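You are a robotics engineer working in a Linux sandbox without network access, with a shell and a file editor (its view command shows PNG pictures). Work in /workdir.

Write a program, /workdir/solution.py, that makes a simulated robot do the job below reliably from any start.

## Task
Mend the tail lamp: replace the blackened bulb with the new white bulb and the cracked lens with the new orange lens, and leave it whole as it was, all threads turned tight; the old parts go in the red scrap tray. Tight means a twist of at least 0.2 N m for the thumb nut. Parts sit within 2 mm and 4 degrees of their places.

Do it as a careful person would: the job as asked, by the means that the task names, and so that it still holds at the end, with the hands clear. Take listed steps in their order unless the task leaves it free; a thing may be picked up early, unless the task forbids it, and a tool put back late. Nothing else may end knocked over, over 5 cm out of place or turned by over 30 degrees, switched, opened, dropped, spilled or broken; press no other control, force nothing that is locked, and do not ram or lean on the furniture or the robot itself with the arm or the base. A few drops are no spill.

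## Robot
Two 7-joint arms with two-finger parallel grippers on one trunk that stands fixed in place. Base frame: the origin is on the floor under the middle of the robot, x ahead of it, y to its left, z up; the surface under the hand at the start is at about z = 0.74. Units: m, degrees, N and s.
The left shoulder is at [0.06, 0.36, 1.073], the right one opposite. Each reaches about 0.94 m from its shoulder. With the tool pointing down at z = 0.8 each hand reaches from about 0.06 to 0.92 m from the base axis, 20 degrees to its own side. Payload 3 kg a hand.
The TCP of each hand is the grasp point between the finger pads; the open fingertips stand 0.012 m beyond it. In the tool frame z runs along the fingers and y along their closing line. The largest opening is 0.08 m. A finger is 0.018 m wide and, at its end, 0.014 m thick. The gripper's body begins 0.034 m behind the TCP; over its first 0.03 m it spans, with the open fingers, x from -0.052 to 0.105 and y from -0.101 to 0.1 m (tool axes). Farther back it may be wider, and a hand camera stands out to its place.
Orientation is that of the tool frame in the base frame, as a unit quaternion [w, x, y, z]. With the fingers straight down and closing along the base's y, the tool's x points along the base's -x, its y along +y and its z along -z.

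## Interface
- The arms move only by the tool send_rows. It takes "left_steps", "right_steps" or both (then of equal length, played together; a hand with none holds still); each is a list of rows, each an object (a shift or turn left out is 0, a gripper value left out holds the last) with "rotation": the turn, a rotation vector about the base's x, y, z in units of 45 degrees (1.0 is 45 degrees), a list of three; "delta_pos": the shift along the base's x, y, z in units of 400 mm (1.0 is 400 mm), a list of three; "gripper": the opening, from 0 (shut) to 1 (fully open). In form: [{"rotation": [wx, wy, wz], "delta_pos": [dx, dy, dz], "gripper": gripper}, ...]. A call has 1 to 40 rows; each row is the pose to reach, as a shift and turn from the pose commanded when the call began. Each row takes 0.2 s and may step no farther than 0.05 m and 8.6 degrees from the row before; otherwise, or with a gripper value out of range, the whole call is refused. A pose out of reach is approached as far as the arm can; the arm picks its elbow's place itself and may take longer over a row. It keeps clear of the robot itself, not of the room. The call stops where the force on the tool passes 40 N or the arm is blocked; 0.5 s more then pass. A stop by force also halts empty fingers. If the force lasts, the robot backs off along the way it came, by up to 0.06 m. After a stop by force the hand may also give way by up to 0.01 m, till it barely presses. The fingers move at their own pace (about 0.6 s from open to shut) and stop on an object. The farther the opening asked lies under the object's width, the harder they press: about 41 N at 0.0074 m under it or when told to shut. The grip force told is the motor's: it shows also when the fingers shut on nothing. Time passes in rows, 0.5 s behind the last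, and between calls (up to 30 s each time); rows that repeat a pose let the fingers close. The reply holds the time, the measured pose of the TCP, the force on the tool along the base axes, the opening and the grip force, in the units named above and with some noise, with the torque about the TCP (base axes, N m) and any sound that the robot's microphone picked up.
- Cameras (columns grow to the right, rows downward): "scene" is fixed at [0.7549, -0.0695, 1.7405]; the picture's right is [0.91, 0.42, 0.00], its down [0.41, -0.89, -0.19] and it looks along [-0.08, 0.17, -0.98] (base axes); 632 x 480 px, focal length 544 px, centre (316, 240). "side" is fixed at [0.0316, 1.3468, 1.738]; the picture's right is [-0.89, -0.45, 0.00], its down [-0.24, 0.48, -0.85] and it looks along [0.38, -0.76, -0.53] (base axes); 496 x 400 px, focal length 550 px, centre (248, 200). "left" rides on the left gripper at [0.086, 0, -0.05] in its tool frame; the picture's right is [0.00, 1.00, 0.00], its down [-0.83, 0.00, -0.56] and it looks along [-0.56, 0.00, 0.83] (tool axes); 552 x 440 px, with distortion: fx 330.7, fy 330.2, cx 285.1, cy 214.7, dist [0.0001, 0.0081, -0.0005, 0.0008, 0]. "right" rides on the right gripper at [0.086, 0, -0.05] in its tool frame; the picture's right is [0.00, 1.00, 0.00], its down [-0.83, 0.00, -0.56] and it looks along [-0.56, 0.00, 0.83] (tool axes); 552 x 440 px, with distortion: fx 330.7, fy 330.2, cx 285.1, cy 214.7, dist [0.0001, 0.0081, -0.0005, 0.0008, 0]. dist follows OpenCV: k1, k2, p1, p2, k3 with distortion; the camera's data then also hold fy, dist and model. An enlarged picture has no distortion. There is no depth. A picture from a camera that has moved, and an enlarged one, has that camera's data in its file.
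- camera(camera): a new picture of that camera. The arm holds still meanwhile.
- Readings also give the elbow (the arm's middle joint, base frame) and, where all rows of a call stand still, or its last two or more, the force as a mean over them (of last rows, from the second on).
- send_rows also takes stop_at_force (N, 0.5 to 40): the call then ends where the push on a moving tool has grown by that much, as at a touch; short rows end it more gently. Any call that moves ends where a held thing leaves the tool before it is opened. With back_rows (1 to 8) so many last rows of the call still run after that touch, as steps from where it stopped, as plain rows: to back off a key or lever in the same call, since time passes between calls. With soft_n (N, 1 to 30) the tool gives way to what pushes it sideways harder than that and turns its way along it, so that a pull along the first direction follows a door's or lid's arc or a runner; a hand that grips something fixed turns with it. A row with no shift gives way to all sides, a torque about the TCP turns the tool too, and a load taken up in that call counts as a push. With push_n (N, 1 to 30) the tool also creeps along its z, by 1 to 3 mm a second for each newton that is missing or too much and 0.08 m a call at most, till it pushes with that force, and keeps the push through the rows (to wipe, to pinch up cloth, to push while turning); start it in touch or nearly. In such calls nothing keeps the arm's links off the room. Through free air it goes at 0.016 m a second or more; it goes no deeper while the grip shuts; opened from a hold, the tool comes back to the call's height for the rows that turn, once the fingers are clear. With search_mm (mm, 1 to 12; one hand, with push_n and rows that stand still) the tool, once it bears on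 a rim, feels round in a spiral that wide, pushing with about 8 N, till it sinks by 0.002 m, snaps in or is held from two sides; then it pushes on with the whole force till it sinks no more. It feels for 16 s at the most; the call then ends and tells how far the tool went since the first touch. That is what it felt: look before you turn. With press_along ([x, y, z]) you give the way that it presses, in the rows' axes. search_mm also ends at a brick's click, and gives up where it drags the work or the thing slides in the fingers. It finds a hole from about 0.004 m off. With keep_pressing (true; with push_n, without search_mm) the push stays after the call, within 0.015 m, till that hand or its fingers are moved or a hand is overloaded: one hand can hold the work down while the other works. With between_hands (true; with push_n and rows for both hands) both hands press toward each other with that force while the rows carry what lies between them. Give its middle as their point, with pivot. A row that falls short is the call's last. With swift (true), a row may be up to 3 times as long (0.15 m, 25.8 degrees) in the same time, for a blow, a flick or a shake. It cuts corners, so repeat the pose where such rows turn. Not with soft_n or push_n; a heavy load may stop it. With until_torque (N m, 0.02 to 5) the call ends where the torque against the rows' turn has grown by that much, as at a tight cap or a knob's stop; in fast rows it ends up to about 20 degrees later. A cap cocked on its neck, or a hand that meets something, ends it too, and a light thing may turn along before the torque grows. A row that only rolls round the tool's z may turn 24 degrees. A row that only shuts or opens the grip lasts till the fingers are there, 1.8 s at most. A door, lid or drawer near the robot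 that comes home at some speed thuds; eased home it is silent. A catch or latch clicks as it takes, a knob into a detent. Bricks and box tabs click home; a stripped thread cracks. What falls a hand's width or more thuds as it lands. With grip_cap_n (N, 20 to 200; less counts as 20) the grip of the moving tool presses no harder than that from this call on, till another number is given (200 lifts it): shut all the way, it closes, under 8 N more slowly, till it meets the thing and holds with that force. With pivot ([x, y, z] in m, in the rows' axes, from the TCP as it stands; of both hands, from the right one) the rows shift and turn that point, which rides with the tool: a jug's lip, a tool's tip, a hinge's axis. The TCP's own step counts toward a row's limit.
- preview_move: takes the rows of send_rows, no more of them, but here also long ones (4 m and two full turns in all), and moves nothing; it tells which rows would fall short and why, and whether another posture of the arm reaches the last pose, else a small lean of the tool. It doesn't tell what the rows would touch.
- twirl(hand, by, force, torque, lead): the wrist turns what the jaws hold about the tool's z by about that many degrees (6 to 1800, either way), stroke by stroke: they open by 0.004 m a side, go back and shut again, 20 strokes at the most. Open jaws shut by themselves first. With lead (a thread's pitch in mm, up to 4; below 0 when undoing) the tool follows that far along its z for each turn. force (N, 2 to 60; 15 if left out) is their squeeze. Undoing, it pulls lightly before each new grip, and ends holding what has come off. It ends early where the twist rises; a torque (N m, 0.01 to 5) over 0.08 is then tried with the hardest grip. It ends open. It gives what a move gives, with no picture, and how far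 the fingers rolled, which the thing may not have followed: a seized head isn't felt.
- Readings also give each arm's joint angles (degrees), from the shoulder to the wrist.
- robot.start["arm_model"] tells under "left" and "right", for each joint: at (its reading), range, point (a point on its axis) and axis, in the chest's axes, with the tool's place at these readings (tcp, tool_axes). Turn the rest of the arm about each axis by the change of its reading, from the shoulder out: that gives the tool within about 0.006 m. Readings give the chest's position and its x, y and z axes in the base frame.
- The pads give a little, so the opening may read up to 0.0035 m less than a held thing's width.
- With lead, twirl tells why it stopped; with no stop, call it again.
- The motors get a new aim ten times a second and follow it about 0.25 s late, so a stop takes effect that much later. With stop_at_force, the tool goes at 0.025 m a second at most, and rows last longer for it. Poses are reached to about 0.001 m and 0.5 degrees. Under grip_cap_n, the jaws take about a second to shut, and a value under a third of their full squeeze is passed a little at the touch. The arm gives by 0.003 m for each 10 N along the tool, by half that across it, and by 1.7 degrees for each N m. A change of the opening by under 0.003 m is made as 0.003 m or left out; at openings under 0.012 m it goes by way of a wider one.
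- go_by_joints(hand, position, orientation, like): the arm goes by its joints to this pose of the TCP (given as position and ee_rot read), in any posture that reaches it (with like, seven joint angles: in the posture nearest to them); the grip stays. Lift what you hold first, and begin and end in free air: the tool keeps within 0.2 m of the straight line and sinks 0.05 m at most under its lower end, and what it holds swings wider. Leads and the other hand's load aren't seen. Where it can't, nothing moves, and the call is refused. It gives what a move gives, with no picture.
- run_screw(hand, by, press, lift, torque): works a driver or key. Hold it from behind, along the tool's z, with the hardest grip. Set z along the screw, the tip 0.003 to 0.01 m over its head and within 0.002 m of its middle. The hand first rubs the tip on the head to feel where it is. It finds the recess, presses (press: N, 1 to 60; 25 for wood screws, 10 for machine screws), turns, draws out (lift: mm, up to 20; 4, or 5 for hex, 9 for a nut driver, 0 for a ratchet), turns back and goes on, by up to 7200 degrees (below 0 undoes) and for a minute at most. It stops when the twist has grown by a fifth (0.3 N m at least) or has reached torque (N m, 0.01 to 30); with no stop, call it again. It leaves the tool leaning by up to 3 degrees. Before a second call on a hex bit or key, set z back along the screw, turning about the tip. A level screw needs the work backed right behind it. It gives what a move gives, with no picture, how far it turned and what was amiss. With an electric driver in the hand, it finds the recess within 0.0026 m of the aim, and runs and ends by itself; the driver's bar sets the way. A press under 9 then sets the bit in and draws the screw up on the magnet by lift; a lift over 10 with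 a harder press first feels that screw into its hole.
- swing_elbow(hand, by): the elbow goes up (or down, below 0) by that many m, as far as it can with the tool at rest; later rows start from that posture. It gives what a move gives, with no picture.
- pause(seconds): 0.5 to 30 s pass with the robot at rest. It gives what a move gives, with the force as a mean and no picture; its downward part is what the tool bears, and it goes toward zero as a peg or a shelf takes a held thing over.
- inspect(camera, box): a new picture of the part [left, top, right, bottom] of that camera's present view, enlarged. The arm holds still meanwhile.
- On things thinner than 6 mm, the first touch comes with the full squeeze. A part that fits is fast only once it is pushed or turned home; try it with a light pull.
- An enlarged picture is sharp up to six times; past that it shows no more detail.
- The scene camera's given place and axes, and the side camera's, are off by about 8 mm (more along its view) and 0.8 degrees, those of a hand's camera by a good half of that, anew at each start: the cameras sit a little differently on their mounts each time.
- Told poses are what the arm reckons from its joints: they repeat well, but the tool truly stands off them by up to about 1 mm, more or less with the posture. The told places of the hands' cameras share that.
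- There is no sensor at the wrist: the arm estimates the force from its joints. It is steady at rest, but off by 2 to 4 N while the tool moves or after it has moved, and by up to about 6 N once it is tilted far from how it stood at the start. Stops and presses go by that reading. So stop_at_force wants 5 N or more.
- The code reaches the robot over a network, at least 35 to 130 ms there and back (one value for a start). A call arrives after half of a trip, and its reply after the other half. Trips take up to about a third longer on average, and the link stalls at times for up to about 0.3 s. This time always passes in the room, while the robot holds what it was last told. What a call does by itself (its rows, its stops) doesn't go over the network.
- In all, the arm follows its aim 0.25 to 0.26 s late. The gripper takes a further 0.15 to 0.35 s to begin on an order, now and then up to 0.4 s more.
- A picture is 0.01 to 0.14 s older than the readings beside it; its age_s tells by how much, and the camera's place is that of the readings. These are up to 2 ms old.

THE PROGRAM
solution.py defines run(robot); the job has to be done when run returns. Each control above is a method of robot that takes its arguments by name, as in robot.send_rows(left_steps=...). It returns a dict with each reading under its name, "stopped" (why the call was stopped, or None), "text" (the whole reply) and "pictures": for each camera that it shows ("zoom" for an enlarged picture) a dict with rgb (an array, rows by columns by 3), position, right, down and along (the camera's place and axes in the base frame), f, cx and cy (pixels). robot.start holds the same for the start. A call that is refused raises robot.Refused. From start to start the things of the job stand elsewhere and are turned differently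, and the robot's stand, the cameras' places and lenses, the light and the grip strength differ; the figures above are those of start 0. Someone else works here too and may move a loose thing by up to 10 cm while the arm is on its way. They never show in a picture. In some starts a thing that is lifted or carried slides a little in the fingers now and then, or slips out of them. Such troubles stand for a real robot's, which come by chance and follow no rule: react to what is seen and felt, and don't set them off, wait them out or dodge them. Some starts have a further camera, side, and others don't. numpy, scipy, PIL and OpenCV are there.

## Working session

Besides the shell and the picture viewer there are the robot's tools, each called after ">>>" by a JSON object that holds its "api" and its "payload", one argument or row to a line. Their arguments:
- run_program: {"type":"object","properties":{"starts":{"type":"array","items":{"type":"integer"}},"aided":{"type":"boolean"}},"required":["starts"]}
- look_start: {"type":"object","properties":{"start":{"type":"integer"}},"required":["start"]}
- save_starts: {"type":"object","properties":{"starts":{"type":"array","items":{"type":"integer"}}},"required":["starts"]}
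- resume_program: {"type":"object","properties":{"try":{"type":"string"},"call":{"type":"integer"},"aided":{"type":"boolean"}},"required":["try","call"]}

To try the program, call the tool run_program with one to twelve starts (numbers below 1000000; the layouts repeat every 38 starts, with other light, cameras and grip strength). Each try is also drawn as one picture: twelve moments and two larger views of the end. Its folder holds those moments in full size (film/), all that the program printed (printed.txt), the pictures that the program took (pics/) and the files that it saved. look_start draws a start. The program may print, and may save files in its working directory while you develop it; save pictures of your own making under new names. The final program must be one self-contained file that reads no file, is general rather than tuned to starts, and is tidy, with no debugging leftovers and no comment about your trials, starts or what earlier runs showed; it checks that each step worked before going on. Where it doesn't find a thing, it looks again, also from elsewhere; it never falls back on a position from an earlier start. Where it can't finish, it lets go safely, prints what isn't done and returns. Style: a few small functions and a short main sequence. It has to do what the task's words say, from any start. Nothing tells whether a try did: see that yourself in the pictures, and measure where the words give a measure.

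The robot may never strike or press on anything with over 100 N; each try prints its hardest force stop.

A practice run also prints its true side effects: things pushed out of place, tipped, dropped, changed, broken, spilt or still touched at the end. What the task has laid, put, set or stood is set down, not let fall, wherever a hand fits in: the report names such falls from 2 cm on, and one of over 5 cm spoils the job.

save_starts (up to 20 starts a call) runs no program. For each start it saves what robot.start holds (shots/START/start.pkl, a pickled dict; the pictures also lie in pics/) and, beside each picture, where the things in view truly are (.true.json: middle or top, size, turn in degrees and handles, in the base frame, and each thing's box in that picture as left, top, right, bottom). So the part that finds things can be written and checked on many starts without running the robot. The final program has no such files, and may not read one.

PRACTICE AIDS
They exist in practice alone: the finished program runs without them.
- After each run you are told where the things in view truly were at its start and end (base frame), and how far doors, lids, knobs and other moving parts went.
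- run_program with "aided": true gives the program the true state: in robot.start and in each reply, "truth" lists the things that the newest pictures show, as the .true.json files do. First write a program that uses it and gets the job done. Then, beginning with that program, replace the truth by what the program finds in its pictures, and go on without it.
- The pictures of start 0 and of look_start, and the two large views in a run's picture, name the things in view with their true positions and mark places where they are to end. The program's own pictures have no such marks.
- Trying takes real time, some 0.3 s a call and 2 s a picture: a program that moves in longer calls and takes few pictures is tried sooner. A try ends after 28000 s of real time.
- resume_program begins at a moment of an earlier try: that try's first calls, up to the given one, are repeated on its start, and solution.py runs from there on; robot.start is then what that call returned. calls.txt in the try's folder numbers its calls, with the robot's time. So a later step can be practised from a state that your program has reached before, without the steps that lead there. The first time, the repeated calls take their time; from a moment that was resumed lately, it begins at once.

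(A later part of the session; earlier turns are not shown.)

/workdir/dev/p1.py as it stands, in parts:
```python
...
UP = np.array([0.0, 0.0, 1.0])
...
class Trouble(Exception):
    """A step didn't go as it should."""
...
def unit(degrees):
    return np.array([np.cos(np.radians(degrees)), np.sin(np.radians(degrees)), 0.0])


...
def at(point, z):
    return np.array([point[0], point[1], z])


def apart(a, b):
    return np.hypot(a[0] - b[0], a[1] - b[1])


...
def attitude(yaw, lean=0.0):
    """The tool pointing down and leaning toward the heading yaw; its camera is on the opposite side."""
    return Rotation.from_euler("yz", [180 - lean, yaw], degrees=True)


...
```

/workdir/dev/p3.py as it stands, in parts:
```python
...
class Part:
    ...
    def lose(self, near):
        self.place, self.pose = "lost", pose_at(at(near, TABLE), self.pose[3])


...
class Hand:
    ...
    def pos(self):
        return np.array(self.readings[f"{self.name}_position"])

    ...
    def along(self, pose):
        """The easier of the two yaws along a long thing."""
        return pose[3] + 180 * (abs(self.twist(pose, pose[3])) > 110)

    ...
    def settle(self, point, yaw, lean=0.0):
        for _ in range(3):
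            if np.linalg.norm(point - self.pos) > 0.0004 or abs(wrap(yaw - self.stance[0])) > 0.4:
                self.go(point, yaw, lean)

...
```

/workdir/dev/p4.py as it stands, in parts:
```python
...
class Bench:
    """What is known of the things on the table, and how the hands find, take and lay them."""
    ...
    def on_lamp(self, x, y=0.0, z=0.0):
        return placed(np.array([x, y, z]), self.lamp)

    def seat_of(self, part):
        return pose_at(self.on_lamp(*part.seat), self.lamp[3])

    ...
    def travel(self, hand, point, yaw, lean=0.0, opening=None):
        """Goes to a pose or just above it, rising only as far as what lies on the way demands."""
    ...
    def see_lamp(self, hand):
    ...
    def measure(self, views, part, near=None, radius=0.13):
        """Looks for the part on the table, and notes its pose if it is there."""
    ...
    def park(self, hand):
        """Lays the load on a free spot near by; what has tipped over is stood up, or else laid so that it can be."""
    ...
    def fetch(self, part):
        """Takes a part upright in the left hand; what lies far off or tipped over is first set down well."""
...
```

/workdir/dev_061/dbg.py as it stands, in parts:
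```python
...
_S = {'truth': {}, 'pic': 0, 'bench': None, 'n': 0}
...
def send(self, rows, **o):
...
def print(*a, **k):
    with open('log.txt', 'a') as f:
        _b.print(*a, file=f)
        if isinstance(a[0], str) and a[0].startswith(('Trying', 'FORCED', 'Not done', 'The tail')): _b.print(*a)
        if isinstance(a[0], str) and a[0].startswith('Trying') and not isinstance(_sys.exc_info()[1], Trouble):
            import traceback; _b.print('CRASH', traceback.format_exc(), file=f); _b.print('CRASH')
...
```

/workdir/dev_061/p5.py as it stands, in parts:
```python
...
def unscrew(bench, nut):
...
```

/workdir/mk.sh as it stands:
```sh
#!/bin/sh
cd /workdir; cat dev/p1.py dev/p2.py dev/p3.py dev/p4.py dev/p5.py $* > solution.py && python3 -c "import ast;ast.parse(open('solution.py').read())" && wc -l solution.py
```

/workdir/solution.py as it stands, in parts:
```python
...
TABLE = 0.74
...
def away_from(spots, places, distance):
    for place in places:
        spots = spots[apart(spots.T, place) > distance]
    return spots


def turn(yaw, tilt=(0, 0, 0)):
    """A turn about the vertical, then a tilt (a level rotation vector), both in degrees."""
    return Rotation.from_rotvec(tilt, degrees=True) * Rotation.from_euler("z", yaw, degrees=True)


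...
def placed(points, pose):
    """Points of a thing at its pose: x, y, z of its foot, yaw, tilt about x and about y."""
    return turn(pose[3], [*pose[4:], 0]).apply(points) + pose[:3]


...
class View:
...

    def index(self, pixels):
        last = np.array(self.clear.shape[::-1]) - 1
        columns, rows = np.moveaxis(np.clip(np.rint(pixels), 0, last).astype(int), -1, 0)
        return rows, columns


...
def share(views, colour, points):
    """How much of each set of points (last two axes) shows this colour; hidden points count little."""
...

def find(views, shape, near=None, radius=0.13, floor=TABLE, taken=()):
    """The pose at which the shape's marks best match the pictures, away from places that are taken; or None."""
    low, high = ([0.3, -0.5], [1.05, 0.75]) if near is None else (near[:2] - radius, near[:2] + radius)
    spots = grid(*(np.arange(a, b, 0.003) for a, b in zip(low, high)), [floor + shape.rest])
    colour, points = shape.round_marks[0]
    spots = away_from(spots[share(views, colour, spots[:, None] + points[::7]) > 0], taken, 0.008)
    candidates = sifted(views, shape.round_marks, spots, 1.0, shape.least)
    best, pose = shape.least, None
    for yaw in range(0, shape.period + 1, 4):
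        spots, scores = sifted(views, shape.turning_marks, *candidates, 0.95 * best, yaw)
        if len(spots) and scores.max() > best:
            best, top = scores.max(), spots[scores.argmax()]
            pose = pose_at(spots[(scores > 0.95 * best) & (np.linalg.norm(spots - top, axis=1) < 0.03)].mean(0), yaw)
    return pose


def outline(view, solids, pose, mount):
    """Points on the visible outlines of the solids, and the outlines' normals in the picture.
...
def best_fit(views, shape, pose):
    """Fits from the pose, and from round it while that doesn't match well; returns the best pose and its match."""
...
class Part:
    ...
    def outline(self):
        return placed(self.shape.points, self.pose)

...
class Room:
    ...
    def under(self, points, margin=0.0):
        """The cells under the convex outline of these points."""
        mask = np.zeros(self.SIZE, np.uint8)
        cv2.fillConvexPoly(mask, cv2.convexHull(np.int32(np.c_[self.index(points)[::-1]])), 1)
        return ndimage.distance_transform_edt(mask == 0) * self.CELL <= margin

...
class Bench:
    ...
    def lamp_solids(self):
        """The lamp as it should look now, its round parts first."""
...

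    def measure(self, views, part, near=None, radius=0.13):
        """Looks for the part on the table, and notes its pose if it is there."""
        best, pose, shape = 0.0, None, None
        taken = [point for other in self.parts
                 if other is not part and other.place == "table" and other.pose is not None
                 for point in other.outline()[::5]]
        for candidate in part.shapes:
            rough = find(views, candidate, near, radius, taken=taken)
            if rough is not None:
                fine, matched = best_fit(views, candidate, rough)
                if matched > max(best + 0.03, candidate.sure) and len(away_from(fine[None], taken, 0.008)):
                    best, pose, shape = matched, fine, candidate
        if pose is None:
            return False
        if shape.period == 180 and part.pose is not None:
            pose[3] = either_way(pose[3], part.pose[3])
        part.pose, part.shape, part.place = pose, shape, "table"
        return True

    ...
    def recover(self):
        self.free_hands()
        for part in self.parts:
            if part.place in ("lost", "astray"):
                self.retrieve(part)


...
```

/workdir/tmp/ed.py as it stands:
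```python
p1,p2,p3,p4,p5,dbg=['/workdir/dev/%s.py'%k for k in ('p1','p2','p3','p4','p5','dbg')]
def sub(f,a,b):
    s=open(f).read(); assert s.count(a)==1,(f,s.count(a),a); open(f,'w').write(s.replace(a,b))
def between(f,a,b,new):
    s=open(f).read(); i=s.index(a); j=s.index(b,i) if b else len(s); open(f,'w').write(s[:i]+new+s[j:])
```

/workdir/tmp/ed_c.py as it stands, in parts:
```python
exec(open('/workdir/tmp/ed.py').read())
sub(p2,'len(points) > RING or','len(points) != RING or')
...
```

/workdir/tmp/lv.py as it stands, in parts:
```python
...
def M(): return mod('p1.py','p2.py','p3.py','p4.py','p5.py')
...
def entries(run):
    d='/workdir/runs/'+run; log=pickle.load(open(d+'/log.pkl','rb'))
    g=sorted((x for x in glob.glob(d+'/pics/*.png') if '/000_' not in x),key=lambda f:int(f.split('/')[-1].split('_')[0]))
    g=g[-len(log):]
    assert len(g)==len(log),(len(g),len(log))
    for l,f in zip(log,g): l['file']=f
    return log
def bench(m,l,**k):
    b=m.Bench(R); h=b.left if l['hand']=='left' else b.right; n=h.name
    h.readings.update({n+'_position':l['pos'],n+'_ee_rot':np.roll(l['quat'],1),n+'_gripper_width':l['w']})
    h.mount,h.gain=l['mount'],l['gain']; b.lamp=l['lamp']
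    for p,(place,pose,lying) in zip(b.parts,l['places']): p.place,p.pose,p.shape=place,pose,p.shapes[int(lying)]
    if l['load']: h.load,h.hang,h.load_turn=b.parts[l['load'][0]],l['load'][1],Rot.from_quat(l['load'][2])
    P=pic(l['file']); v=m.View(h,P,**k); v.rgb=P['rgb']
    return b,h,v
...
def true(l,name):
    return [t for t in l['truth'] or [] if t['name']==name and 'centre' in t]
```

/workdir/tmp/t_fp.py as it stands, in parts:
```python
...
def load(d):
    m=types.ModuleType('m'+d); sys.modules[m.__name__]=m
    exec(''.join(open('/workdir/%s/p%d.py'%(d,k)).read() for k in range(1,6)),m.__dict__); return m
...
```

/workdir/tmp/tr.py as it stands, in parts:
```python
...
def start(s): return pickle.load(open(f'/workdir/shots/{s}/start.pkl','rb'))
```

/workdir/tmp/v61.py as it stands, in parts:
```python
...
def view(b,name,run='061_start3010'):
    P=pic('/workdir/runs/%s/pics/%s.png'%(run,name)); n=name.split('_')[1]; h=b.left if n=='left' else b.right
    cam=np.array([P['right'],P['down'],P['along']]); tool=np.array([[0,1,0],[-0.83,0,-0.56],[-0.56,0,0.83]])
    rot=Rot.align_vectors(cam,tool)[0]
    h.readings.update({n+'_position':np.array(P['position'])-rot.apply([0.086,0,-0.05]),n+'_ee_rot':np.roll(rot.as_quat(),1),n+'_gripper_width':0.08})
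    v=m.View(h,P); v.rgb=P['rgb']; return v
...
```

```bash
cd /workdir && cat > tmp/t_fp3.py <<'EOF'
import sys,re,time,glob,os,types; sys.path.insert(0,'tmp')
from lv import *
from multiprocessing import Pool
TN={'new lens':'orange lens','new bulb':'white bulb'}
def one(s):
    m=M(); out=[]
    L=entries(s); st=pickle.load(open(glob.glob('runs/%s/state_01_*.pkl'%s)[0],'rb'))
    for l in [l for l in L if l['n']<=34][:9]:
        l=dict(l); k=0 if l['hand']=='left' else 1
        l['gain'],l['mount']=st['hands'][k]; l['lamp']=st['lamp']; l['places']=st['parts'][:7]
        for idx in (1,3,5):
            b,h,v=bench(m,l); part=b.parts[idx]; part.place='lost'; part.pose=b.seat_of(part)
            if b.measure([v],part):
                near=min([t for t in l['truth'] if 'centre' in t],key=lambda t:m.apart(t['centre'],part.pose))
                out.append((part.name,s[-4:],l['n'],round(l['pos'][2],2),part.shape.tilt,np.round(part.pose[:2],3).tolist(),near['name'],round(m.apart(near['centre'],part.pose),3)))
    return out
runs=[x.split('/')[-1] for p in sys.argv[1:] for x in sorted(glob.glob('runs/%s_*'%p))]
print(len(runs))
with Pool(4) as P: R=[x for o in P.map(one,runs) for x in o]
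for r in sorted(R): print(*r)
EOF
time timeout 570 python3 tmp/t_fp3.py 058 059
```

```text
24
blackened bulb 2281 6 1.12 80 [0.691, 0.224] thumb nut 0.02
blackened bulb 2282 4 1.12 80 [0.785, 0.133] tail lamp body 0.043
blackened bulb 2282 12 1.12 80 [0.742, -0.018] thumb nut 0.024
blackened bulb 2285 4 1.12 80 [0.734, 0.158] tail lamp body 0.044
blackened bulb 2290 8 1.12 80 [0.719, 0.128] thumb nut 0.02
blackened bulb 2290 14 1.12 80 [0.728, 0.024] tail lamp body 0.045
blackened bulb 2291 5 1.12 80 [0.689, 0.233] thumb nut 0.033
blackened bulb 2294 4 1.12 80 [0.711, 0.087] cracked lens 0.033
blackened bulb 2294 6 1.12 80 [0.775, 0.103] thumb nut 0.019
blackened bulb 2294 8 1.12 80 [0.71, 0.076] cracked lens 0.028
blackened bulb 2299 4 1.12 80 [0.691, 0.105] thumb nut 0.021
blackened bulb 2303 9 1.12 80 [0.715, 0.208] thumb nut 0.028
blackened bulb 2303 19 0.92 80 [0.708, 0.215] thumb nut 0.03
blackened bulb 2306 14 1.12 0.0 [0.647, -0.202] thumb nut 0.031
blackened bulb 2311 8 1.12 0.0 [0.763, 0.212] thumb nut 0.041
blackened bulb 3018 6 1.12 0.0 [0.674, 0.155] thumb nut 0.028
cracked lens 2281 12 1.12 0 [0.608, 0.022] thumb nut 0.008
cracked lens 2281 18 0.92 99 [0.683, 0.336] white bulb 0.055
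cracked lens 2281 20 0.92 99 [0.688, 0.342] white bulb 0.058
cracked lens 2282 14 1.12 0 [0.76, 0.022] white lens 0.019
cracked lens 2282 16 0.92 0 [0.746, 0.001] thumb nut 0.014
cracked lens 2282 20 0.92 99 [0.781, 0.239] drilled block 0.096
cracked lens 2284 12 1.12 0 [0.556, -0.012] thumb nut 0.01
cracked lens 2285 16 0.92 0 [0.65, 0.049] thumb nut 0.006
cracked lens 2285 20 0.92 0 [0.644, 0.057] thumb nut 0.005
cracked lens 2288 12 1.12 99 [0.734, 0.29] drilled block 0.095
cracked lens 2288 14 1.12 0 [0.764, 0.04] thumb nut 0.031
cracked lens 2293 12 1.12 99 [0.797, 0.005] thumb nut 0.01
cracked lens 2294 14 1.12 99 [0.655, -0.06] thumb nut 0.023
cracked lens 2296 12 1.12 0 [0.739, 0.304] drilled block 0.081
cracked lens 2297 12 1.12 0 [0.582, -0.085] thumb nut 0.006
cracked lens 2299 14 1.12 0 [0.767, -0.07] thumb nut 0.02
cracked lens 2299 18 0.92 99 [0.68, 0.241] drilled block 0.095
cracked lens 2300 12 1.12 0 [0.834, 0.084] thumb nut 0.013
cracked lens 2302 13 1.12 0 [0.66, 0.049] thumb nut 0.003
cracked lens 2303 13 1.12 0 [0.845, 0.048] thumb nut 0.016
cracked lens 2305 12 1.12 0 [0.618, -0.024] thumb nut 0.007
cracked lens 2305 14 1.12 99 [0.636, -0.013] thumb nut 0.02
cracked lens 2306 14 1.12 99 [0.652, -0.17] thumb nut 0.012
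cracked lens 2308 14 1.12 0 [0.599, -0.109] thumb nut 0.011
cracked lens 2311 14 1.12 99 [0.745, 0.025] white lens 0.019
cracked lens 2312 12 1.12 0 [0.625, -0.043] thumb nut 0.007
cracked lens 3018 12 1.12 0 [0.739, 0.305] drilled block 0.08
cracked lens 3018 14 1.12 0 [0.797, -0.02] thumb nut 0.025
thumb nut 2281 8 1.12 43 [0.691, 0.229] thumb nut 0.021
thumb nut 2281 12 1.12 0 [0.685, 0.25] thumb nut 0.032
thumb nut 2281 16 0.92 43 [0.623, -0.018] thumb nut 0.035
thumb nut 2281 22 0.92 43 [0.589, -0.013] thumb nut 0.038
thumb nut 2282 6 1.12 0 [0.745, -0.027] thumb nut 0.034
thumb nut 2282 8 1.12 0 [0.89, 0.185] thumb nut 0.035
thumb nut 2282 16 0.92 43 [0.757, -0.013] thumb nut 0.03
thumb nut 2282 18 0.92 43 [0.912, 0.222] thumb nut 0.072
thumb nut 2282 20 0.92 180 [0.885, 0.232] thumb nut 0.062
thumb nut 2284 8 1.12 180 [0.553, -0.032] thumb nut 0.017
thumb nut 2284 16 0.92 43 [0.566, -0.053] thumb nut 0.042
thumb nut 2284 22 0.92 43 [0.532, -0.05] thumb nut 0.037
thumb nut 2285 6 1.12 43 [0.65, 0.021] thumb nut 0.031
thumb nut 2285 8 1.12 43 [0.848, 0.184] thumb nut 0.033
thumb nut 2285 12 1.12 0 [0.841, 0.202] thumb nut 0.036
thumb nut 2285 16 0.92 90 [0.643, 0.035] thumb nut 0.017
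thumb nut 2285 18 0.92 43 [0.868, 0.216] thumb nut 0.065
thumb nut 2285 20 0.92 90 [0.626, 0.057] thumb nut 0.019
thumb nut 2285 22 0.92 90 [0.623, 0.039] thumb nut 0.025
thumb nut 2287 5 1.12 43 [0.647, 0.201] thumb nut 0.028
thumb nut 2287 9 1.12 43 [0.647, 0.237] thumb nut 0.016
thumb nut 2287 13 1.12 180 [0.645, 0.257] thumb nut 0.032
thumb nut 2287 19 0.92 43 [0.667, 0.25] thumb nut 0.04
thumb nut 2288 6 1.12 0 [0.771, -0.023] thumb nut 0.036
thumb nut 2288 8 1.12 43 [0.783, -0.002] thumb nut 0.029
thumb nut 2288 12 1.12 43 [0.78, 0.02] thumb nut 0.025
thumb nut 2288 14 1.12 0 [0.781, 0.045] thumb nut 0.042
thumb nut 2288 20 0.92 43 [0.521, 0.093] thumb nut 0.041
thumb nut 2290 8 1.12 180 [0.869, -0.084] thumb nut 0.039
thumb nut 2290 12 1.12 43 [0.864, -0.064] thumb nut 0.03
thumb nut 2290 16 0.92 90 [0.876, -0.098] thumb nut 0.052
thumb nut 2290 20 0.92 43 [0.703, 0.155] thumb nut 0.047
thumb nut 2290 22 0.92 43 [0.691, 0.131] thumb nut 0.032
thumb nut 2291 5 1.12 43 [0.731, 0.186] thumb nut 0.031
thumb nut 2291 7 1.12 90 [0.732, 0.19] thumb nut 0.028
thumb nut 2291 9 1.12 43 [0.735, 0.222] thumb nut 0.025
thumb nut 2291 13 1.12 0 [0.732, 0.238] thumb nut 0.033
thumb nut 2291 19 0.92 90 [0.757, 0.243] thumb nut 0.055
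thumb nut 2291 23 0.92 43 [0.515, 0.057] thumb nut 0.04
thumb nut 2293 6 1.12 43 [0.812, -0.035] thumb nut 0.036
thumb nut 2293 8 1.12 0 [0.822, -0.016] thumb nut 0.031
thumb nut 2293 12 1.12 0 [0.864, 0.232] thumb nut 0.04
thumb nut 2293 18 0.92 43 [0.887, 0.257] thumb nut 0.074
thumb nut 2293 20 0.92 0 [0.858, 0.26] thumb nut 0.061
thumb nut 2294 8 1.12 43 [0.671, -0.106] thumb nut 0.028
thumb nut 2294 12 1.12 43 [0.778, 0.123] thumb nut 0.03
thumb nut 2294 16 0.92 43 [0.654, -0.119] thumb nut 0.036
thumb nut 2294 20 0.92 43 [0.761, 0.145] thumb nut 0.043
thumb nut 2294 22 0.92 43 [0.623, -0.108] thumb nut 0.041
thumb nut 2296 12 1.12 43 [0.815, -0.038] thumb nut 0.027
thumb nut 2296 20 0.92 43 [0.694, 0.198] thumb nut 0.048
thumb nut 2296 22 0.92 43 [0.684, 0.174] thumb nut 0.029
thumb nut 2297 8 1.12 0 [0.594, -0.109] thumb nut 0.021
thumb nut 2297 16 0.92 43 [0.604, -0.128] thumb nut 0.042
thumb nut 2297 22 0.92 43 [0.57, -0.118] thumb nut 0.033
thumb nut 2299 12 1.12 43 [0.783, -0.092] thumb nut 0.024
thumb nut 2299 16 0.92 43 [0.781, -0.126] thumb nut 0.043
thumb nut 2299 18 0.92 43 [0.678, 0.135] thumb nut 0.033
thumb nut 2299 22 0.92 43 [0.641, 0.121] thumb nut 0.034
thumb nut 2300 6 1.12 0 [0.846, 0.047] thumb nut 0.034
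thumb nut 2300 8 1.12 0 [0.857, 0.068] thumb nut 0.031
thumb nut 2300 12 1.12 43 [0.857, 0.089] thumb nut 0.035
thumb nut 2300 20 0.92 43 [0.595, 0.116] thumb nut 0.032
thumb nut 2300 22 0.92 43 [0.585, 0.091] thumb nut 0.029
thumb nut 2302 7 1.12 0 [0.666, 0.021] thumb nut 0.026
thumb nut 2302 9 1.12 43 [0.771, 0.254] thumb nut 0.029
thumb nut 2302 13 1.12 0 [0.767, 0.272] thumb nut 0.038
thumb nut 2302 17 0.92 43 [0.68, 0.022] thumb nut 0.031
thumb nut 2302 19 0.92 43 [0.786, 0.291] white bulb 0.058
thumb nut 2303 7 1.12 0 [0.855, 0.008] thumb nut 0.036
thumb nut 2303 9 1.12 0 [0.866, 0.03] thumb nut 0.034
thumb nut 2303 13 1.12 0 [0.754, 0.256] thumb nut 0.035
thumb nut 2303 17 0.92 90 [0.886, 0.018] thumb nut 0.056
thumb nut 2303 19 0.92 43 [0.89, 0.042] thumb nut 0.057
thumb nut 2305 8 1.12 43 [0.637, -0.045] thumb nut 0.021
thumb nut 2305 12 1.12 43 [0.668, 0.208] thumb nut 0.031
thumb nut 2305 16 0.92 43 [0.633, -0.065] thumb nut 0.037
thumb nut 2305 18 0.92 43 [0.676, 0.216] thumb nut 0.041
thumb nut 2305 20 0.92 43 [0.651, 0.22] thumb nut 0.04
thumb nut 2305 22 0.92 43 [0.603, -0.059] thumb nut 0.037
thumb nut 2306 8 1.12 90 [0.743, 0.023] thumb nut 0.033
thumb nut 2306 12 1.12 43 [0.728, 0.039] thumb nut 0.021
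thumb nut 2306 18 0.92 43 [0.736, 0.061] thumb nut 0.041
thumb nut 2306 20 0.92 43 [0.714, 0.07] thumb nut 0.042
thumb nut 2306 22 0.92 43 [0.613, -0.198] thumb nut 0.037
thumb nut 2308 8 1.12 43 [0.596, -0.138] thumb nut 0.025
thumb nut 2308 18 0.92 43 [0.566, 0.127] thumb nut 0.035
thumb nut 2308 20 0.92 43 [0.539, 0.135] thumb nut 0.042
thumb nut 2308 22 0.92 90 [0.529, 0.107] thumb nut 0.027
thumb nut 2309 5 1.12 0 [0.597, 0.084] thumb nut 0.032
thumb nut 2309 7 1.12 43 [0.589, 0.091] thumb nut 0.024
thumb nut 2309 9 1.12 43 [0.656, 0.341] thumb nut 0.025
thumb nut 2309 17 0.92 43 [0.614, 0.09] thumb nut 0.034
thumb nut 2309 19 0.92 43 [0.672, 0.372] thumb nut 0.06
thumb nut 2309 23 0.92 90 [0.576, 0.094] thumb nut 0.026
thumb nut 2311 6 1.12 0 [0.738, -0.028] thumb nut 0.033
thumb nut 2311 8 1.12 0 [0.83, 0.211] thumb nut 0.03
thumb nut 2311 12 1.12 0 [0.827, 0.227] thumb nut 0.036
thumb nut 2311 16 0.92 43 [0.75, -0.021] thumb nut 0.034
thumb nut 2311 18 0.92 43 [0.848, 0.248] thumb nut 0.065
thumb nut 2311 20 0.92 43 [0.825, 0.255] thumb nut 0.058
thumb nut 2312 8 1.12 43 [0.642, -0.068] thumb nut 0.023
thumb nut 2312 16 0.92 43 [0.646, -0.086] thumb nut 0.04
thumb nut 2312 22 0.92 43 [0.558, 0.175] thumb nut 0.03
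thumb nut 2315 8 1.12 0 [0.558, -0.097] thumb nut 0.02
thumb nut 2315 12 1.12 90 [0.598, 0.151] thumb nut 0.022
thumb nut 2315 16 0.92 43 [0.564, -0.115] thumb nut 0.039
thumb nut 2315 18 0.92 43 [0.612, 0.17] thumb nut 0.044
thumb nut 2315 20 0.92 43 [0.586, 0.175] thumb nut 0.044
thumb nut 2315 22 0.92 43 [0.533, -0.109] thumb nut 0.038
thumb nut 3018 12 1.12 43 [0.718, 0.176] thumb nut 0.031
thumb nut 3018 16 0.92 43 [0.824, -0.073] thumb nut 0.047
thumb nut 3018 20 0.92 90 [0.697, 0.205] thumb nut 0.056
thumb nut 3018 22 0.92 43 [0.681, 0.177] thumb nut 0.034
real	2m16.359s
user	4m21.557s
sys	0m4.973s
```

```bash
cd /workdir && python3 - <<'EOF'
exec(open('/workdir/tmp/ed.py').read())
sub(p1, '''    def index(self, pixels):
''', '''    def cast(self, points, level):
        """Where the lines of sight through these points meet a level."""
        return self.place + (points - self.place) * (level - self.place[2]) / (points[:, 2:] - self.place[2])

    def index(self, pixels):
''')
sub(p2, '''floor=TABLE, taken=()):
    """The pose at which the shape's marks best match the pictures, away from places that are taken; or None."""''',
'''floor=TABLE, free=lambda spots: True):
    """The pose on a free spot at which the shape's marks best match the pictures; or None."""''')
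sub(p2, '''    spots = away_from(spots[share(views, colour, spots[:, None] + points[::7]) > 0], taken, 0.008)
''', '''    spots = spots[(share(views, colour, spots[:, None] + points[::7]) > 0) & free(spots)]
''')
between(p4, "    def measure(", "        if pose is None:\n            return False", '''    def vacancy(self, views, part):
        """Tells of spots whether the part could be seen there: not on another part, nor behind the lamp."""
        room, solids = self.room, [placed(points, self.lamp) for points, _ in self.lamp_solids()]
        taken = np.all([np.any([room.under(np.vstack([points, view.cast(points, TABLE + part.grip)]))
                                for points in solids], 0) for view in views], 0)
        for other in self.parts:
            if other not in (part, self.bezel) and other.place == "table" and other.pose is not None:
                taken |= room.under(other.outline(), 0.005)
        return lambda spots: ~taken[room.index(spots)]

    def measure(self, views, part, near=None, radius=0.13):
        """Looks for the part on the table, and notes its pose if it is there."""
        best, pose, shape, free = 0.0, None, None, self.vacancy(views, part)
        for candidate in part.shapes:
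            rough = find(views, candidate, near, radius, free=free)
            if rough is not None:
                fine, matched = best_fit(views, candidate, rough)
                if matched > max(best + 0.03, candidate.sure) and free(fine):
                    best, pose, shape = matched, fine, candidate
''')
EOF
./mk.sh; awk 'length>120' solution.py; (cd tmp; python3 v61.py); sed -i 's/for idx in (1,3,5):/for idx in (1,5):/' tmp/t_fp3.py; time timeout 570 python3 tmp/t_fp3.py 058 059 | cut -c1-100
```

```text
1625 solution.py
[   0.6562    0.0428    0.74   -432.9007    0.        0.    ] [('thumb nut', 'table', array([0.63 , 0.324, 0.74 , 0.   , 0.   , 0.   ])), ('thumb nut', 'lost', array([   0.6874,   -0.0585,    0.74  , -432.9007,    0.    ,    0.    ])), ('bezel', 'lamp', None), ('cracked lens', 'lamp', None), ('new lens', 'table', array([0.6181, 0.2476, 0.74  , 0.    , 0.    , 0.    ])), ('blackened bulb', 'lamp', None), ('new bulb', 'table', array([  0.5517,   0.3529,   0.753 , 196.95  ,   0.    ,   0.    ]))]
189_left False [   0.6874   -0.0585    0.74   -432.9007    0.        0.    ] 0
191_left False [   0.6874   -0.0585    0.74   -432.9007    0.        0.    ] 0
193_left False [   0.6874   -0.0585    0.74   -432.9007    0.        0.    ] 0
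198_right False [   0.6874   -0.0585    0.74   -432.9007    0.        0.    ] 0
200_right False [   0.6874   -0.0585    0.74   -432.9007    0.        0.    ] 0
24
blackened bulb 2282 18 0.92 80 [0.779, 0.232] thumb nut 0.095
blackened bulb 2306 14 1.12 0.0 [0.647, -0.202] thumb nut 0.031
blackened bulb 2311 8 1.12 0.0 [0.763, 0.212] thumb nut 0.041
thumb nut 2284 16 0.92 43 [0.566, -0.053] thumb nut 0.042
thumb nut 2288 6 1.12 90 [0.781, -0.026] thumb nut 0.043
thumb nut 2288 8 1.12 90 [0.79, -0.007] thumb nut 0.037
thumb nut 2290 16 0.92 90 [0.876, -0.098] thumb nut 0.052
thumb nut 2293 6 1.12 90 [0.814, -0.045] thumb nut 0.046
thumb nut 2297 8 1.12 90 [0.59, -0.118] thumb nut 0.029
thumb nut 2297 16 0.92 43 [0.604, -0.128] thumb nut 0.042
thumb nut 2300 8 1.12 180 [0.86, 0.066] thumb nut 0.034
thumb nut 2300 12 1.12 90 [0.864, 0.092] thumb nut 0.042
thumb nut 2303 7 1.12 90 [0.859, 0.0] thumb nut 0.045
thumb nut 2303 19 0.92 180 [0.774, 0.289] thumb nut 0.074
thumb nut 2306 22 0.92 43 [0.613, -0.198] thumb nut 0.037
thumb nut 2308 8 1.12 90 [0.602, -0.145] thumb nut 0.033
thumb nut 2311 18 0.92 180 [0.855, 0.258] thumb nut 0.078
real	1m7.215s
user	2m4.017s
sys	0m5.368s
```

```bash
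cd /workdir && python3 - <<'EOF'
exec(open('/workdir/tmp/ed.py').read())
between(p4, "        room, solids = self.room, [placed(points", "        for other in self.parts:\n            if other not in", '''        room, solids = self.room, [(placed(points, self.lamp), layer) for points, layer in self.lamp_solids()]
        taken = np.all([np.any([room.under(np.vstack([points, view.cast(points, TABLE + part.grip)]), 0.003 * layer)
                                for points, layer in solids], 0) for view in views], 0)
''')
EOF
./mk.sh; awk 'length>120' solution.py; time timeout 570 python3 tmp/t_fp3.py 058 059 | cut -c1-100
cat > tmp/t_tp.py <<'EOF'
import sys,re,time,glob,os,types; sys.path.insert(0,'tmp')
from lv import *
from multiprocessing import Pool
TN={'new lens':'orange lens','new bulb':'white bulb','bezel':'chrome bezel'}
def one(s):
    m=M(); out=[]
    for l in [l for l in entries(s) if l['mount'].any() and l['lamp'] is not None and not l['load'] and l['n']>34]:
        b,h,v=bench(m,l); done=set()
        for part in b.parts:
            if part.place not in ('table','lost') or part.pose is None: continue
            ts=[t for t in true(l,TN.get(part.name,part.name)) if t['centre'][2]<0.768 and m.apart(t['centre'],part.pose)<(0.02 if part.place=='table' else 0.2)]
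            if not ts: continue
            t=min(ts,key=lambda t:m.apart(t['centre'],part.pose))
            if m.apart(t['centre'],l['pos'])>0.13: continue
            loc=m.turn(-b.lamp[3]).apply(np.array(t['centre'])-b.lamp[:3])
            if abs(loc[0])<0.12 and abs(loc[1])<0.03: continue
            free=b.vacancy([v],part)
            if not free(np.array(t['centre'])):
                b.vacancy=lambda *a: (lambda spots: True)
                ok=b.measure([v],part,np.array(t['centre']),0.012); del b.vacancy
                out.append((s[-4:],l['n'],part.name,part.place,np.round(loc*1000).tolist(),t['tilt'],round(l['pos'][2],2),'SEEN' if ok else 'unseen'))
            else: out.append(None)
    return out
runs=[x.split('/')[-1] for p in sys.argv[1:] for x in sorted(glob.glob('runs/%s_*'%p))]
with Pool(4) as P: R=[x for o in P.map(one,runs) for x in o]
print(len(R))
for r in R:
    if r: print(*r)
EOF
timeout 400 python3 tmp/t_tp.py 058 059 060
```

```text
1625 solution.py
24
blackened bulb 2282 18 0.92 80 [0.779, 0.232] thumb nut 0.095
blackened bulb 2306 14 1.12 0.0 [0.647, -0.202] thumb nut 0.031
blackened bulb 2311 8 1.12 0.0 [0.763, 0.212] thumb nut 0.041
thumb nut 2288 8 1.12 90 [0.79, -0.008] thumb nut 0.037
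thumb nut 2297 8 1.12 90 [0.59, -0.118] thumb nut 0.029
thumb nut 2300 12 1.12 90 [0.864, 0.092] thumb nut 0.042
1573
2290 125 bezel lost [-177.0, 62.0, 17.0] 6 0.97 unseen
2290 127 bezel lost [-177.0, 62.0, 17.0] 6 0.97 unseen
2296 430 bezel lost [-245.0, 51.0, 13.0] 17 0.97 unseen
2296 432 bezel lost [-245.0, 51.0, 13.0] 17 0.97 unseen
2296 443 bezel lost [-245.0, 51.0, 13.0] 17 0.97 unseen
2296 445 bezel lost [-245.0, 51.0, 13.0] 17 0.97 unseen
2296 456 bezel lost [-245.0, 51.0, 13.0] 17 0.97 unseen
2296 458 bezel lost [-245.0, 51.0, 13.0] 17 0.97 unseen
2296 469 bezel lost [-244.0, 50.0, 13.0] 17 0.97 unseen
2296 471 bezel lost [-244.0, 50.0, 13.0] 17 0.97 unseen
2296 482 bezel lost [-245.0, 46.0, 13.0] 17 0.97 unseen
2296 484 bezel lost [-245.0, 46.0, 13.0] 17 0.97 unseen
2296 496 bezel lost [-245.0, 46.0, 13.0] 17 0.97 unseen
2296 498 bezel lost [-245.0, 46.0, 13.0] 17 0.97 unseen
2282 135 thumb nut table [-141.0, -120.0, 8.0] 6 0.97 SEEN
2282 137 thumb nut table [-141.0, -120.0, 8.0] 6 0.97 SEEN
2282 308 thumb nut table [-140.0, -120.0, 8.0] 6 0.82 unseen
2282 427 thumb nut table [-142.0, -122.0, 7.0] 0 0.9 SEEN
2282 427 thumb nut table [-142.0, -122.0, 7.0] 0 0.9 SEEN
2285 110 thumb nut table [16.0, -56.0, 7.0] 0 0.9 SEEN
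2285 721 thumb nut table [-79.0, -52.0, 12.0] 90 0.9 SEEN
2294 244 blackened bulb lost [74.0, 62.0, 11.0] 80 0.9 unseen
2297 147 bezel lost [-25.0, 89.0, 21.0] 144 0.97 unseen
2297 153 bezel lost [-25.0, 89.0, 21.0] 144 0.95 unseen
2297 163 bezel lost [-25.0, 89.0, 21.0] 144 1.12 unseen
2297 171 bezel lost [-25.0, 89.0, 21.0] 144 0.97 unseen
2297 177 bezel lost [-25.0, 89.0, 21.0] 144 0.95 unseen
2297 183 bezel lost [-25.0, 89.0, 21.0] 144 1.12 unseen
2297 196 bezel lost [-25.0, 89.0, 21.0] 144 0.97 unseen
2297 202 bezel lost [-25.0, 89.0, 21.0] 144 0.95 unseen
2297 213 bezel table [-25.0, 89.0, 21.0] 144 1.12 SEEN
2297 221 bezel lost [-25.0, 89.0, 21.0] 144 0.97 unseen
2297 227 bezel lost [-25.0, 89.0, 21.0] 144 0.95 unseen
2297 246 bezel lost [-25.0, 89.0, 21.0] 144 0.97 unseen
2297 252 bezel lost [-25.0, 89.0, 21.0] 144 0.95 unseen
2297 258 bezel table [-25.0, 89.0, 21.0] 144 1.12 SEEN
2297 271 bezel lost [-25.0, 89.0, 21.0] 144 0.97 unseen
2297 277 bezel lost [-25.0, 89.0, 21.0] 144 0.95 unseen
2297 288 bezel lost [-25.0, 89.0, 21.0] 144 1.12 unseen
2315 116 bezel table [-235.0, -71.0, 5.0] 0 0.97 SEEN
2315 118 bezel table [-235.0, -71.0, 5.0] 0 0.97 SEEN
real	1m2.818s
user	1m53.375s
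sys	0m5.275s
```

```bash
cd /workdir && cat > tmp/t_x.py <<'EOF'
import sys; sys.path.insert(0,'tmp')
from lv import *
m=M()
for s,ns in (('059_start2282',(135,308,427)),('059_start2315',(116,)),('059_start2285',(110,721))):
    for l in entries(s):
        if l['n'] in ns:
            b,h,v=bench(m,l); print(s,l['n'],[(p.name,p.place,np.round(p.pose[:2],3).tolist()) for p in b.parts if p.place in('table','lost')])
            print('    true',[(t['name'],t['centre']) for t in l['truth'] if 'centre' in t and t['centre'][2]<0.766])
EOF
python3 tmp/t_x.py
```

```text
059_start2282 135 [('thumb nut', 'table', [0.69, 0.235]), ('thumb nut', 'table', [0.625, 0.193]), ('bezel', 'lost', [0.661, 0.225]), ('new lens', 'table', [0.6, 0.228]), ('new bulb', 'table', [0.877, 0.288])]
    true [('orange lens', [0.598, 0.231, 0.76]), ('chrome bezel', [0.668, 0.186, 0.745]), ('white bulb', [0.878, 0.295, 0.751]), ('thumb nut', [0.69, 0.235, 0.747]), ('thumb nut', [0.61, 0.199, 0.748]), ('drilled block', [0.79, 0.335, 0.749]), ('red scrap tray', [0.793, -0.136, 0.755])]
059_start2282 308 [('thumb nut', 'table', [0.69, 0.235]), ('thumb nut', 'table', [0.625, 0.193]), ('bezel', 'table', [0.66, 0.4]), ('new lens', 'table', [0.6, 0.228])]
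    true [('orange lens', [0.598, 0.231, 0.76]), ('chrome bezel', [0.659, 0.398, 0.745]), ('thumb nut', [0.69, 0.235, 0.747]), ('thumb nut', [0.61, 0.199, 0.748]), ('blackened bulb', [0.861, -0.162, 0.755]), ('cracked lens', [0.766, -0.133, 0.764]), ('drilled block', [0.79, 0.335, 0.749]), ('red scrap tray', [0.793, -0.136, 0.755])]
059_start2282 427 [('thumb nut', 'lost', [0.705, 0.118]), ('thumb nut', 'table', [0.625, 0.193])]
    true [('thumb nut', [0.608, 0.201, 0.747]), ('blackened bulb', [0.861, -0.162, 0.755]), ('cracked lens', [0.766, -0.133, 0.764]), ('drilled block', [0.79, 0.335, 0.749]), ('red scrap tray', [0.793, -0.136, 0.755])]
059_start2315 116 [('thumb nut', 'table', [0.585, 0.311]), ('thumb nut', 'table', [0.51, -0.2]), ('bezel', 'lost', [0.541, 0.286]), ('new lens', 'table', [0.705, 0.149]), ('new bulb', 'table', [0.553, 0.253])]
    true [('orange lens', [0.706, 0.149, 0.76]), ('chrome bezel', [0.542, 0.27, 0.745]), ('white bulb', [0.544, 0.266, 0.751]), ('thumb nut', [0.6, 0.314, 0.747]), ('thumb nut', [0.51, -0.2, 0.747]), ('drilled block', [0.69, 0.335, 0.749]), ('red scrap tray', [0.67, -0.255, 0.755])]
059_start2285 110 [('thumb nut', 'table', [0.69, 0.235]), ('thumb nut', 'lost', [0.584, 0.062]), ('new lens', 'table', [0.628, 0.443]), ('new bulb', 'table', [0.61, 0.284])]
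    true [('orange lens', [0.628, 0.443, 0.76]), ('white bulb', [0.618, 0.286, 0.751]), ('thumb nut', [0.69, 0.236, 0.747]), ('thumb nut', [0.586, 0.048, 0.747]), ('red scrap tray', [0.72, -0.155, 0.755]), ('drilled block', [0.74, 0.435, 0.749])]
059_start2285 721 [('thumb nut', 'lost', [0.592, 0.07])]
    true [('thumb nut', [0.605, 0.158, 0.752]), ('blackened bulb', [0.72, -0.128, 0.755]), ('red scrap tray', [0.72, -0.155, 0.755]), ('drilled block', [0.74, 0.435, 0.749])]
```

```bash
cd /workdir && python3 - <<'EOF'
exec(open('/workdir/tmp/ed.py').read())
sub(p4, '''        for other in self.parts:
            if other not in (part, self.bezel) and other.place == "table" and other.pose is not None:
                taken |= room.under(other.outline(), 0.005)
''', '''        for other in set(self.parts) - {part, self.bezel} if part is not self.bezel else ():
            if other.place == "table" and other.pose is not None:
                taken |= room.under(other.outline(), 0.005 * (other not in self.lenses))
''')
EOF
./mk.sh; awk 'length>120' solution.py; (cd tmp; python3 v61.py | tail -5);  timeout 400 python3 tmp/t_tp.py 058 059 060 | grep -v unseen
python3 - <<'EOF'
import pickle,glob,numpy as np
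st=pickle.load(open(glob.glob('/workdir/runs/066_start3010/state_03_*.pkl')[0],'rb'))
st['parts'][0]=('table',np.array([0.63,0.324,0.74,0,0,0]),0)
st['parts'][1]=('lost',np.array([0.6874,-0.0585,0.74,-72.9,0,0]),0)
open('/workdir/tmp/res.py','w').write('_S["resume"] = %r\n_S["resume_call"] = 142\n'%pickle.dumps(st)+'''
_a2 = attempt
def attempt(bench, task, step, *a):
    if _S.get('step', 0) == 3: bench.recover()
    return _a2(bench, task, step, *a)
''')
EOF
./mk.sh dev/dbg.py tmp/res.py; sed -n 138,145p runs/061_start3010/calls.txt
```

```text
1625 solution.py
189_left False [   0.6874   -0.0585    0.74   -432.9007    0.        0.    ] 0
191_left False [   0.6874   -0.0585    0.74   -432.9007    0.        0.    ] 0
193_left False [   0.6874   -0.0585    0.74   -432.9007    0.        0.    ] 0
198_right False [   0.6874   -0.0585    0.74   -432.9007    0.        0.    ] 0
200_right False [   0.6874   -0.0585    0.74   -432.9007    0.        0.    ] 0
1573
2282 427 thumb nut table [-142.0, -122.0, 7.0] 0 0.9 SEEN
2282 427 thumb nut table [-142.0, -122.0, 7.0] 0 0.9 SEEN
2285 110 thumb nut table [16.0, -56.0, 7.0] 0 0.9 SEEN
2285 721 thumb nut table [-79.0, -52.0, 12.0] 90 0.9 SEEN
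1745 solution.py
138 405.2 s send_rows
139 406.6 s send_rows
140 407.4 s send_rows
141 408.6 s send_rows
142 409.5 s send_rows
143 412.0 s send_rows
144 412.1 s camera
145 415.5 s send_rows
```

>>> {"api": "resume_program", "payload": {
  "try": "061_start3010",
  "call": 142,
  "aided": true
}}

```text
start 3010: the program ran to its end; ended at 1162 s after 408 calls; force stops 0; side effects: none; picture: runs/067_start3010/film.png
truly, at the start (base frame, m): tail lamp body middle [0.655, 0.04, 0.766], turned -16.0 degrees; orange lens middle [0.618, 0.246, 0.76], turned 64.0 degrees; red lens middle [0.655, 0.04, 0.782], turned -16.0 degrees; white lens middle [0.715, 0.023, 0.782], turned -16.0 degrees; chrome bezel middle [0.655, 0.04, 0.773], turned -16.0 degrees; white bulb middle [0.544, 0.348, 0.751], turned 145.0 degrees; thumb nut middle [0.554, 0.07, 0.786], turned -16.0 degrees; thumb nut middle [0.757, 0.01, 0.786], turned -16.0 degrees; cracked lens middle [0.596, 0.057, 0.782], turned -16.0 degrees; red scrap tray inside top [0.72, -0.205, 0.744], turned -90.0 degrees; drilled block middle [0.74, 0.385, 0.749], turned -90.0 degrees; red scrap tray middle [0.72, -0.205, 0.755], turned -90.0 degrees
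truly, at the end (base frame, m): tail lamp body middle [0.655, 0.041, 0.766], turned -18.0 degrees; orange lens middle [0.596, 0.058, 0.782], turned 129.0 degrees; red lens middle [0.656, 0.04, 0.782], turned -18.0 degrees; white lens middle [0.714, 0.022, 0.782], turned -18.0 degrees; chrome bezel middle [0.655, 0.04, 0.773], turned -18.0 degrees; white bulb middle [0.596, 0.06, 0.768], turned 15.0 degrees; thumb nut middle [0.554, 0.073, 0.786], turned 68.0 degrees; thumb nut middle [0.756, 0.008, 0.786], turned -121.0 degrees; blackened bulb middle [0.703, -0.251, 0.766], turned -89.0 degrees; cracked lens middle [0.718, -0.19, 0.764], turned -180.0 degrees; red scrap tray inside top [0.72, -0.205, 0.744], turned -90.0 degrees; drilled block middle [0.74, 0.385, 0.749], turned -90.0 degrees
The tail lamp is mended.
```

```bash
cd /workdir; grep -n "Trying\|=====\|pick_askew\|clasp" runs/067_start3010/log.txt | cut -c1-200 | head -40
```

```text
1:=====  410.6 #143 survey []
2:=====  410.6 #143 draw_lamp_near []
3:=====  410.6 #143 unscrew ['thumb nut']
9: 425.3 #154 l shift<pick_askew<lay_aside [ 0.6703 -0.0622  0.8544] [-85.2  -0. ] F [-0.3, -0.2, 1.2] Tz -0.08 w 0.027 j3 38  
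10: 427.9 #155 l shift<pick_askew<lay_aside [ 0.6697 -0.0626  0.8043] [-85.2  -0. ] F [0.4, -1.1, 2.3] Tz -0.18 w 0.027 j3 35  
11: 429.1 #156 l grip<clasp<pick_askew [ 0.6697 -0.0625  0.804 ] [-85.2  -0. ] F [0.3, -1.1, 2.4] Tz -0.2 w 0.0145 j3 35  
12: 430.3 #157 l shift<pick_askew<lay_aside [ 0.6697 -0.0627  0.8136] [-85.2  -0. ] F [0.2, -0.7, 0.4] Tz -0.25 w 0.0145 j3 35  
13: 432.6 #158 l shift<pick_askew<lay_aside [ 0.6704 -0.0624  0.8384] [-85.2  -0. ] F [-1.0, -2.0, 0.1] Tz -0.3 w 0.0145 j3 36  
19:=====  443.4 #163 unscrew ['thumb nut']
20:=====  443.4 #163 take_off_bezel []
25: 455.8 #173 l grip<clasp<take [0.6588 0.0433 0.7822] [-72.3  -0.2] F [0.4, -0.9, 2.5] Tz 0.18 w 0.0565 j3 33  
33:=====  467.7 #180 scrap ['cracked lens']
40: 489.4 #194 r grip<clasp<take [0.639  0.1017 0.787 ] [107.2  -0. ] F [2.0, 0.9, 1.0] Tz -0.01 w 0.0435 j3 19  
49:=====  503.3 #203 loosen_bulb []
54: 520.6 #215 l grip<clasp<loosen_bulb [0.6396 0.1041 0.7852] [-72.6  22. ] F [-0.3, -2.6, 0.5] Tz -0.09 w 0.0243 j3 23  
70:=====  549.1 #232 scrap ['blackened bulb']
77: 571.7 #247 r grip<clasp<take [0.64   0.1028 0.7832] [106.7   0.1] F [1.8, -1.0, -0.6] Tz 0.06 w 0.024 j3 8  
86:=====  586.7 #256 fit_bulb []
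93: 606.4 #269 l grip<clasp<take [0.5533 0.3531 0.7589] [-157.9   25. ] F [-1.2, -0.3, 1.8] Tz -0.05 w 0.0238 j3 19  
104: 627.1 #281 l grip<clasp<take [0.6151 0.5518 0.7774] [-93.    0.1] F [1.4, -0.3, 2.2] Tz 0.05 w 0.0245 j3 2  
122:=====  654.2 #304 fit_lens []
129: 665.6 #314 l grip<clasp<take [0.619  0.2476 0.7651] [-73.    0.3] F [0.5, -1.2, 1.5] Tz -0.14 w 0.044 j3 2  
142:=====  708.7 #336 fit_bezel []
147: 725.4 #348 r grip<clasp<take [ 0.5703 -0.1568  0.7537] [82.5 -0. ] F [0.1, 2.1, 0.2] Tz 0.01 w 0.0565 j3 4  
157: 750.1 #363 l grip<clasp<take [ 0.5713 -0.1536  0.7534] [-97.3  -0.2] F [-0.9, -1.0, 2.0] Tz 0.11 w 0.0565 j3 15  
166:=====  762.9 #372 screw_on ['thumb nut']
179: 776.0 #382 l grip<clasp<take [0.6152 0.258  0.7546] [-71.7  -0.1] F [-0.2, 0.1, 2.1] Tz 0.08 w 0.0232 j3 7  
193: 869.0 #405 l grip<clasp<tighten [0.6224 0.1515 0.7919] [-32.    0.2] F [1.0, -0.5, 1.0] Tz 0.06 w 0.0245 j3 4  
196: 880.8 #410 l grip<clasp<tighten [0.623  0.1512 0.7922] [-32.3   0.2] F [0.2, -0.9, 1.2] Tz -0.06 w 0.023 j3 3  
199: 890.9 #416 l grip<clasp<tighten [0.6228 0.1517 0.7926] [-32.4   0.1] F [1.0, 0.4, 1.4] Tz -0.02 w 0.023 j3 4  
202: 898.5 #422 l grip<clasp<tighten [0.6229 0.1511 0.7921] [-32.3   0.3] F [1.3, 0.4, -0.2] Tz -0.1 w 0.0245 j3 4  
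209:=====  914.4 #433 screw_on ['thumb nut']
217: 928.4 #443 l grip<clasp<take [0.6149 0.4603 0.757 ] [ 4.7 25. ] F [-0.4, 0.5, 1.3] Tz 0.18 w 0.0232 j3 9  
236: 953.5 #459 l grip<clasp<take [0.6068 0.4537 0.7547] [-71.8  -0.1] F [0.5, -0.7, 2.4] Tz 0.0 w 0.025 j3 12  
251:1067.2 #484 l grip<clasp<tighten [ 0.689  -0.0486  0.7925] [-32.5   0. ] F [0.1, -0.7, 3.2] Tz -0.12 w 0.0245 j3 10  
254:1075.7 #490 l grip<clasp<tighten [ 0.6887 -0.0484  0.7929] [-32.2  -0. ] F [0.3, 0.9, 1.5] Tz -0.04 w 0.0245 j3 12  
257:1088.5 #496 l grip<clasp<tighten [ 0.6883 -0.0484  0.7925] [-31.7   0.1] F [1.2, 0.5, 1.9] Tz -0.01 w 0.024 j3 10  
260:1100.2 #502 l grip<clasp<tighten [ 0.6888 -0.049   0.7922] [-32.2  -0. ] F [-0.2, -1.8, 2.4] Tz -0.12 w 0.0243 j3 10  
263:1106.6 #508 l grip<clasp<tighten [ 0.689  -0.0489  0.7929] [-32.2   0.1] F [0.0, -0.8, 1.0] Tz 0.09 w 0.0243 j3 10  
266:1120.0 #514 l grip<clasp<tighten [ 0.6884 -0.0489  0.7924] [-32.2  -0.2] F [0.9, 0.1, 1.9] Tz -0.13 w 0.0245 j3 9  
```

```bash
cd /workdir && rm -rf dev_067 && cp -r dev dev_067 && cat > dev/x8.py <<'EOF'

def _nut_truth(near):
    return min(_S['truth'].get('nuts') or [dict(centre=[0, 0, 0], yaw=0, tilt=0)], key=lambda t: apart(t['centre'], near))
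_sl8 = Bench.search_lamp
def search_lamp(self, part):
    r = _sl8(self, part); t = _nut_truth(part.pose)
    print('SEARCHED search_lamp', part.name, round(r[0], 2), r[1], 'true', t['centre'], t['yaw'], t['tilt'], '#%d' % _S['n'], 'shape', r[2].tilt,
          'LOC', np.round(1000 * turn(-self.lamp[3]).apply(t['centre'] - self.lamp[:3]))); return r
Bench.search_lamp = search_lamp
_bh = Bench.best_hold
def best_hold(self, hand, part):
    r = _bh(self, hand, part); print('HOLD', r, part.pose); return r
Bench.best_hold = best_hold
_print8 = print
def print(*a, **k):
    if isinstance(a[0], str) and a[0].startswith('Trying'): return _print8(' ' + a[0]) if isinstance(_sys.exc_info()[1], Trouble) else _print8(*a)
    _print8(*a, **k)
def trial(bench, nut, todo, rng):
    hand = bench.left
    unscrew(bench, nut)
    bench.see_lamp(hand); bench.fetch(nut)
    if not todo:
        return bench.park(hand)
    todo.pop()
    yaw = hand.along(bench.lamp)
    p = bench.on_lamp(*nut.seat) - attitude(yaw).apply(hand.hang) + rng.uniform(0.026, 0.04) * UP
    way = unit(rng.uniform(0, 360)); d = rng.uniform(0.002, 0.008) if rng.random() < 0.45 else rng.uniform(0.008, 0.03)
    v = 0.0 if d < 0.008 else rng.uniform(0, 0.012)
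    bench.travel(hand, p + (d - 3 * v) * way, yaw); hand.settle(at(p + (d - 3 * v) * way, hand.pos[2]), yaw)
    hand.load = None
    hand.send([(v * k * way, np.zeros(3), 0.036) for k in range(1, 6)])
    nut.lose(hand.pos); print('dropped', nut.name, round(d, 3), round(v, 3), '#%d' % _S['n'])
    raise Trouble('DROP')
def run(robot):
    bench = Bench(robot); rng = np.random.default_rng(int(abs(np.array(robot.start['left_position'])).sum() * 1e5) + _S.get('seed', 0))
    attempt(bench, 'survey', survey); attempt(bench, 'draw', draw_lamp_near)
    nut = bench.nuts[rng.integers(2)]; attempt(bench, 'unscrew', unscrew, nut); done = 0
    for k in range(8):
        if not attempt(bench, 'trial', trial, nut, [1], rng): break
        done += 1
    attempt(bench, "clear the hands", clear_hands)
    _b.print('recovered', done, 'of', min(done + 1, 8))
EOF
./mk.sh dev/dbg.py dev/x8.py
```

```text
1780 solution.py
```

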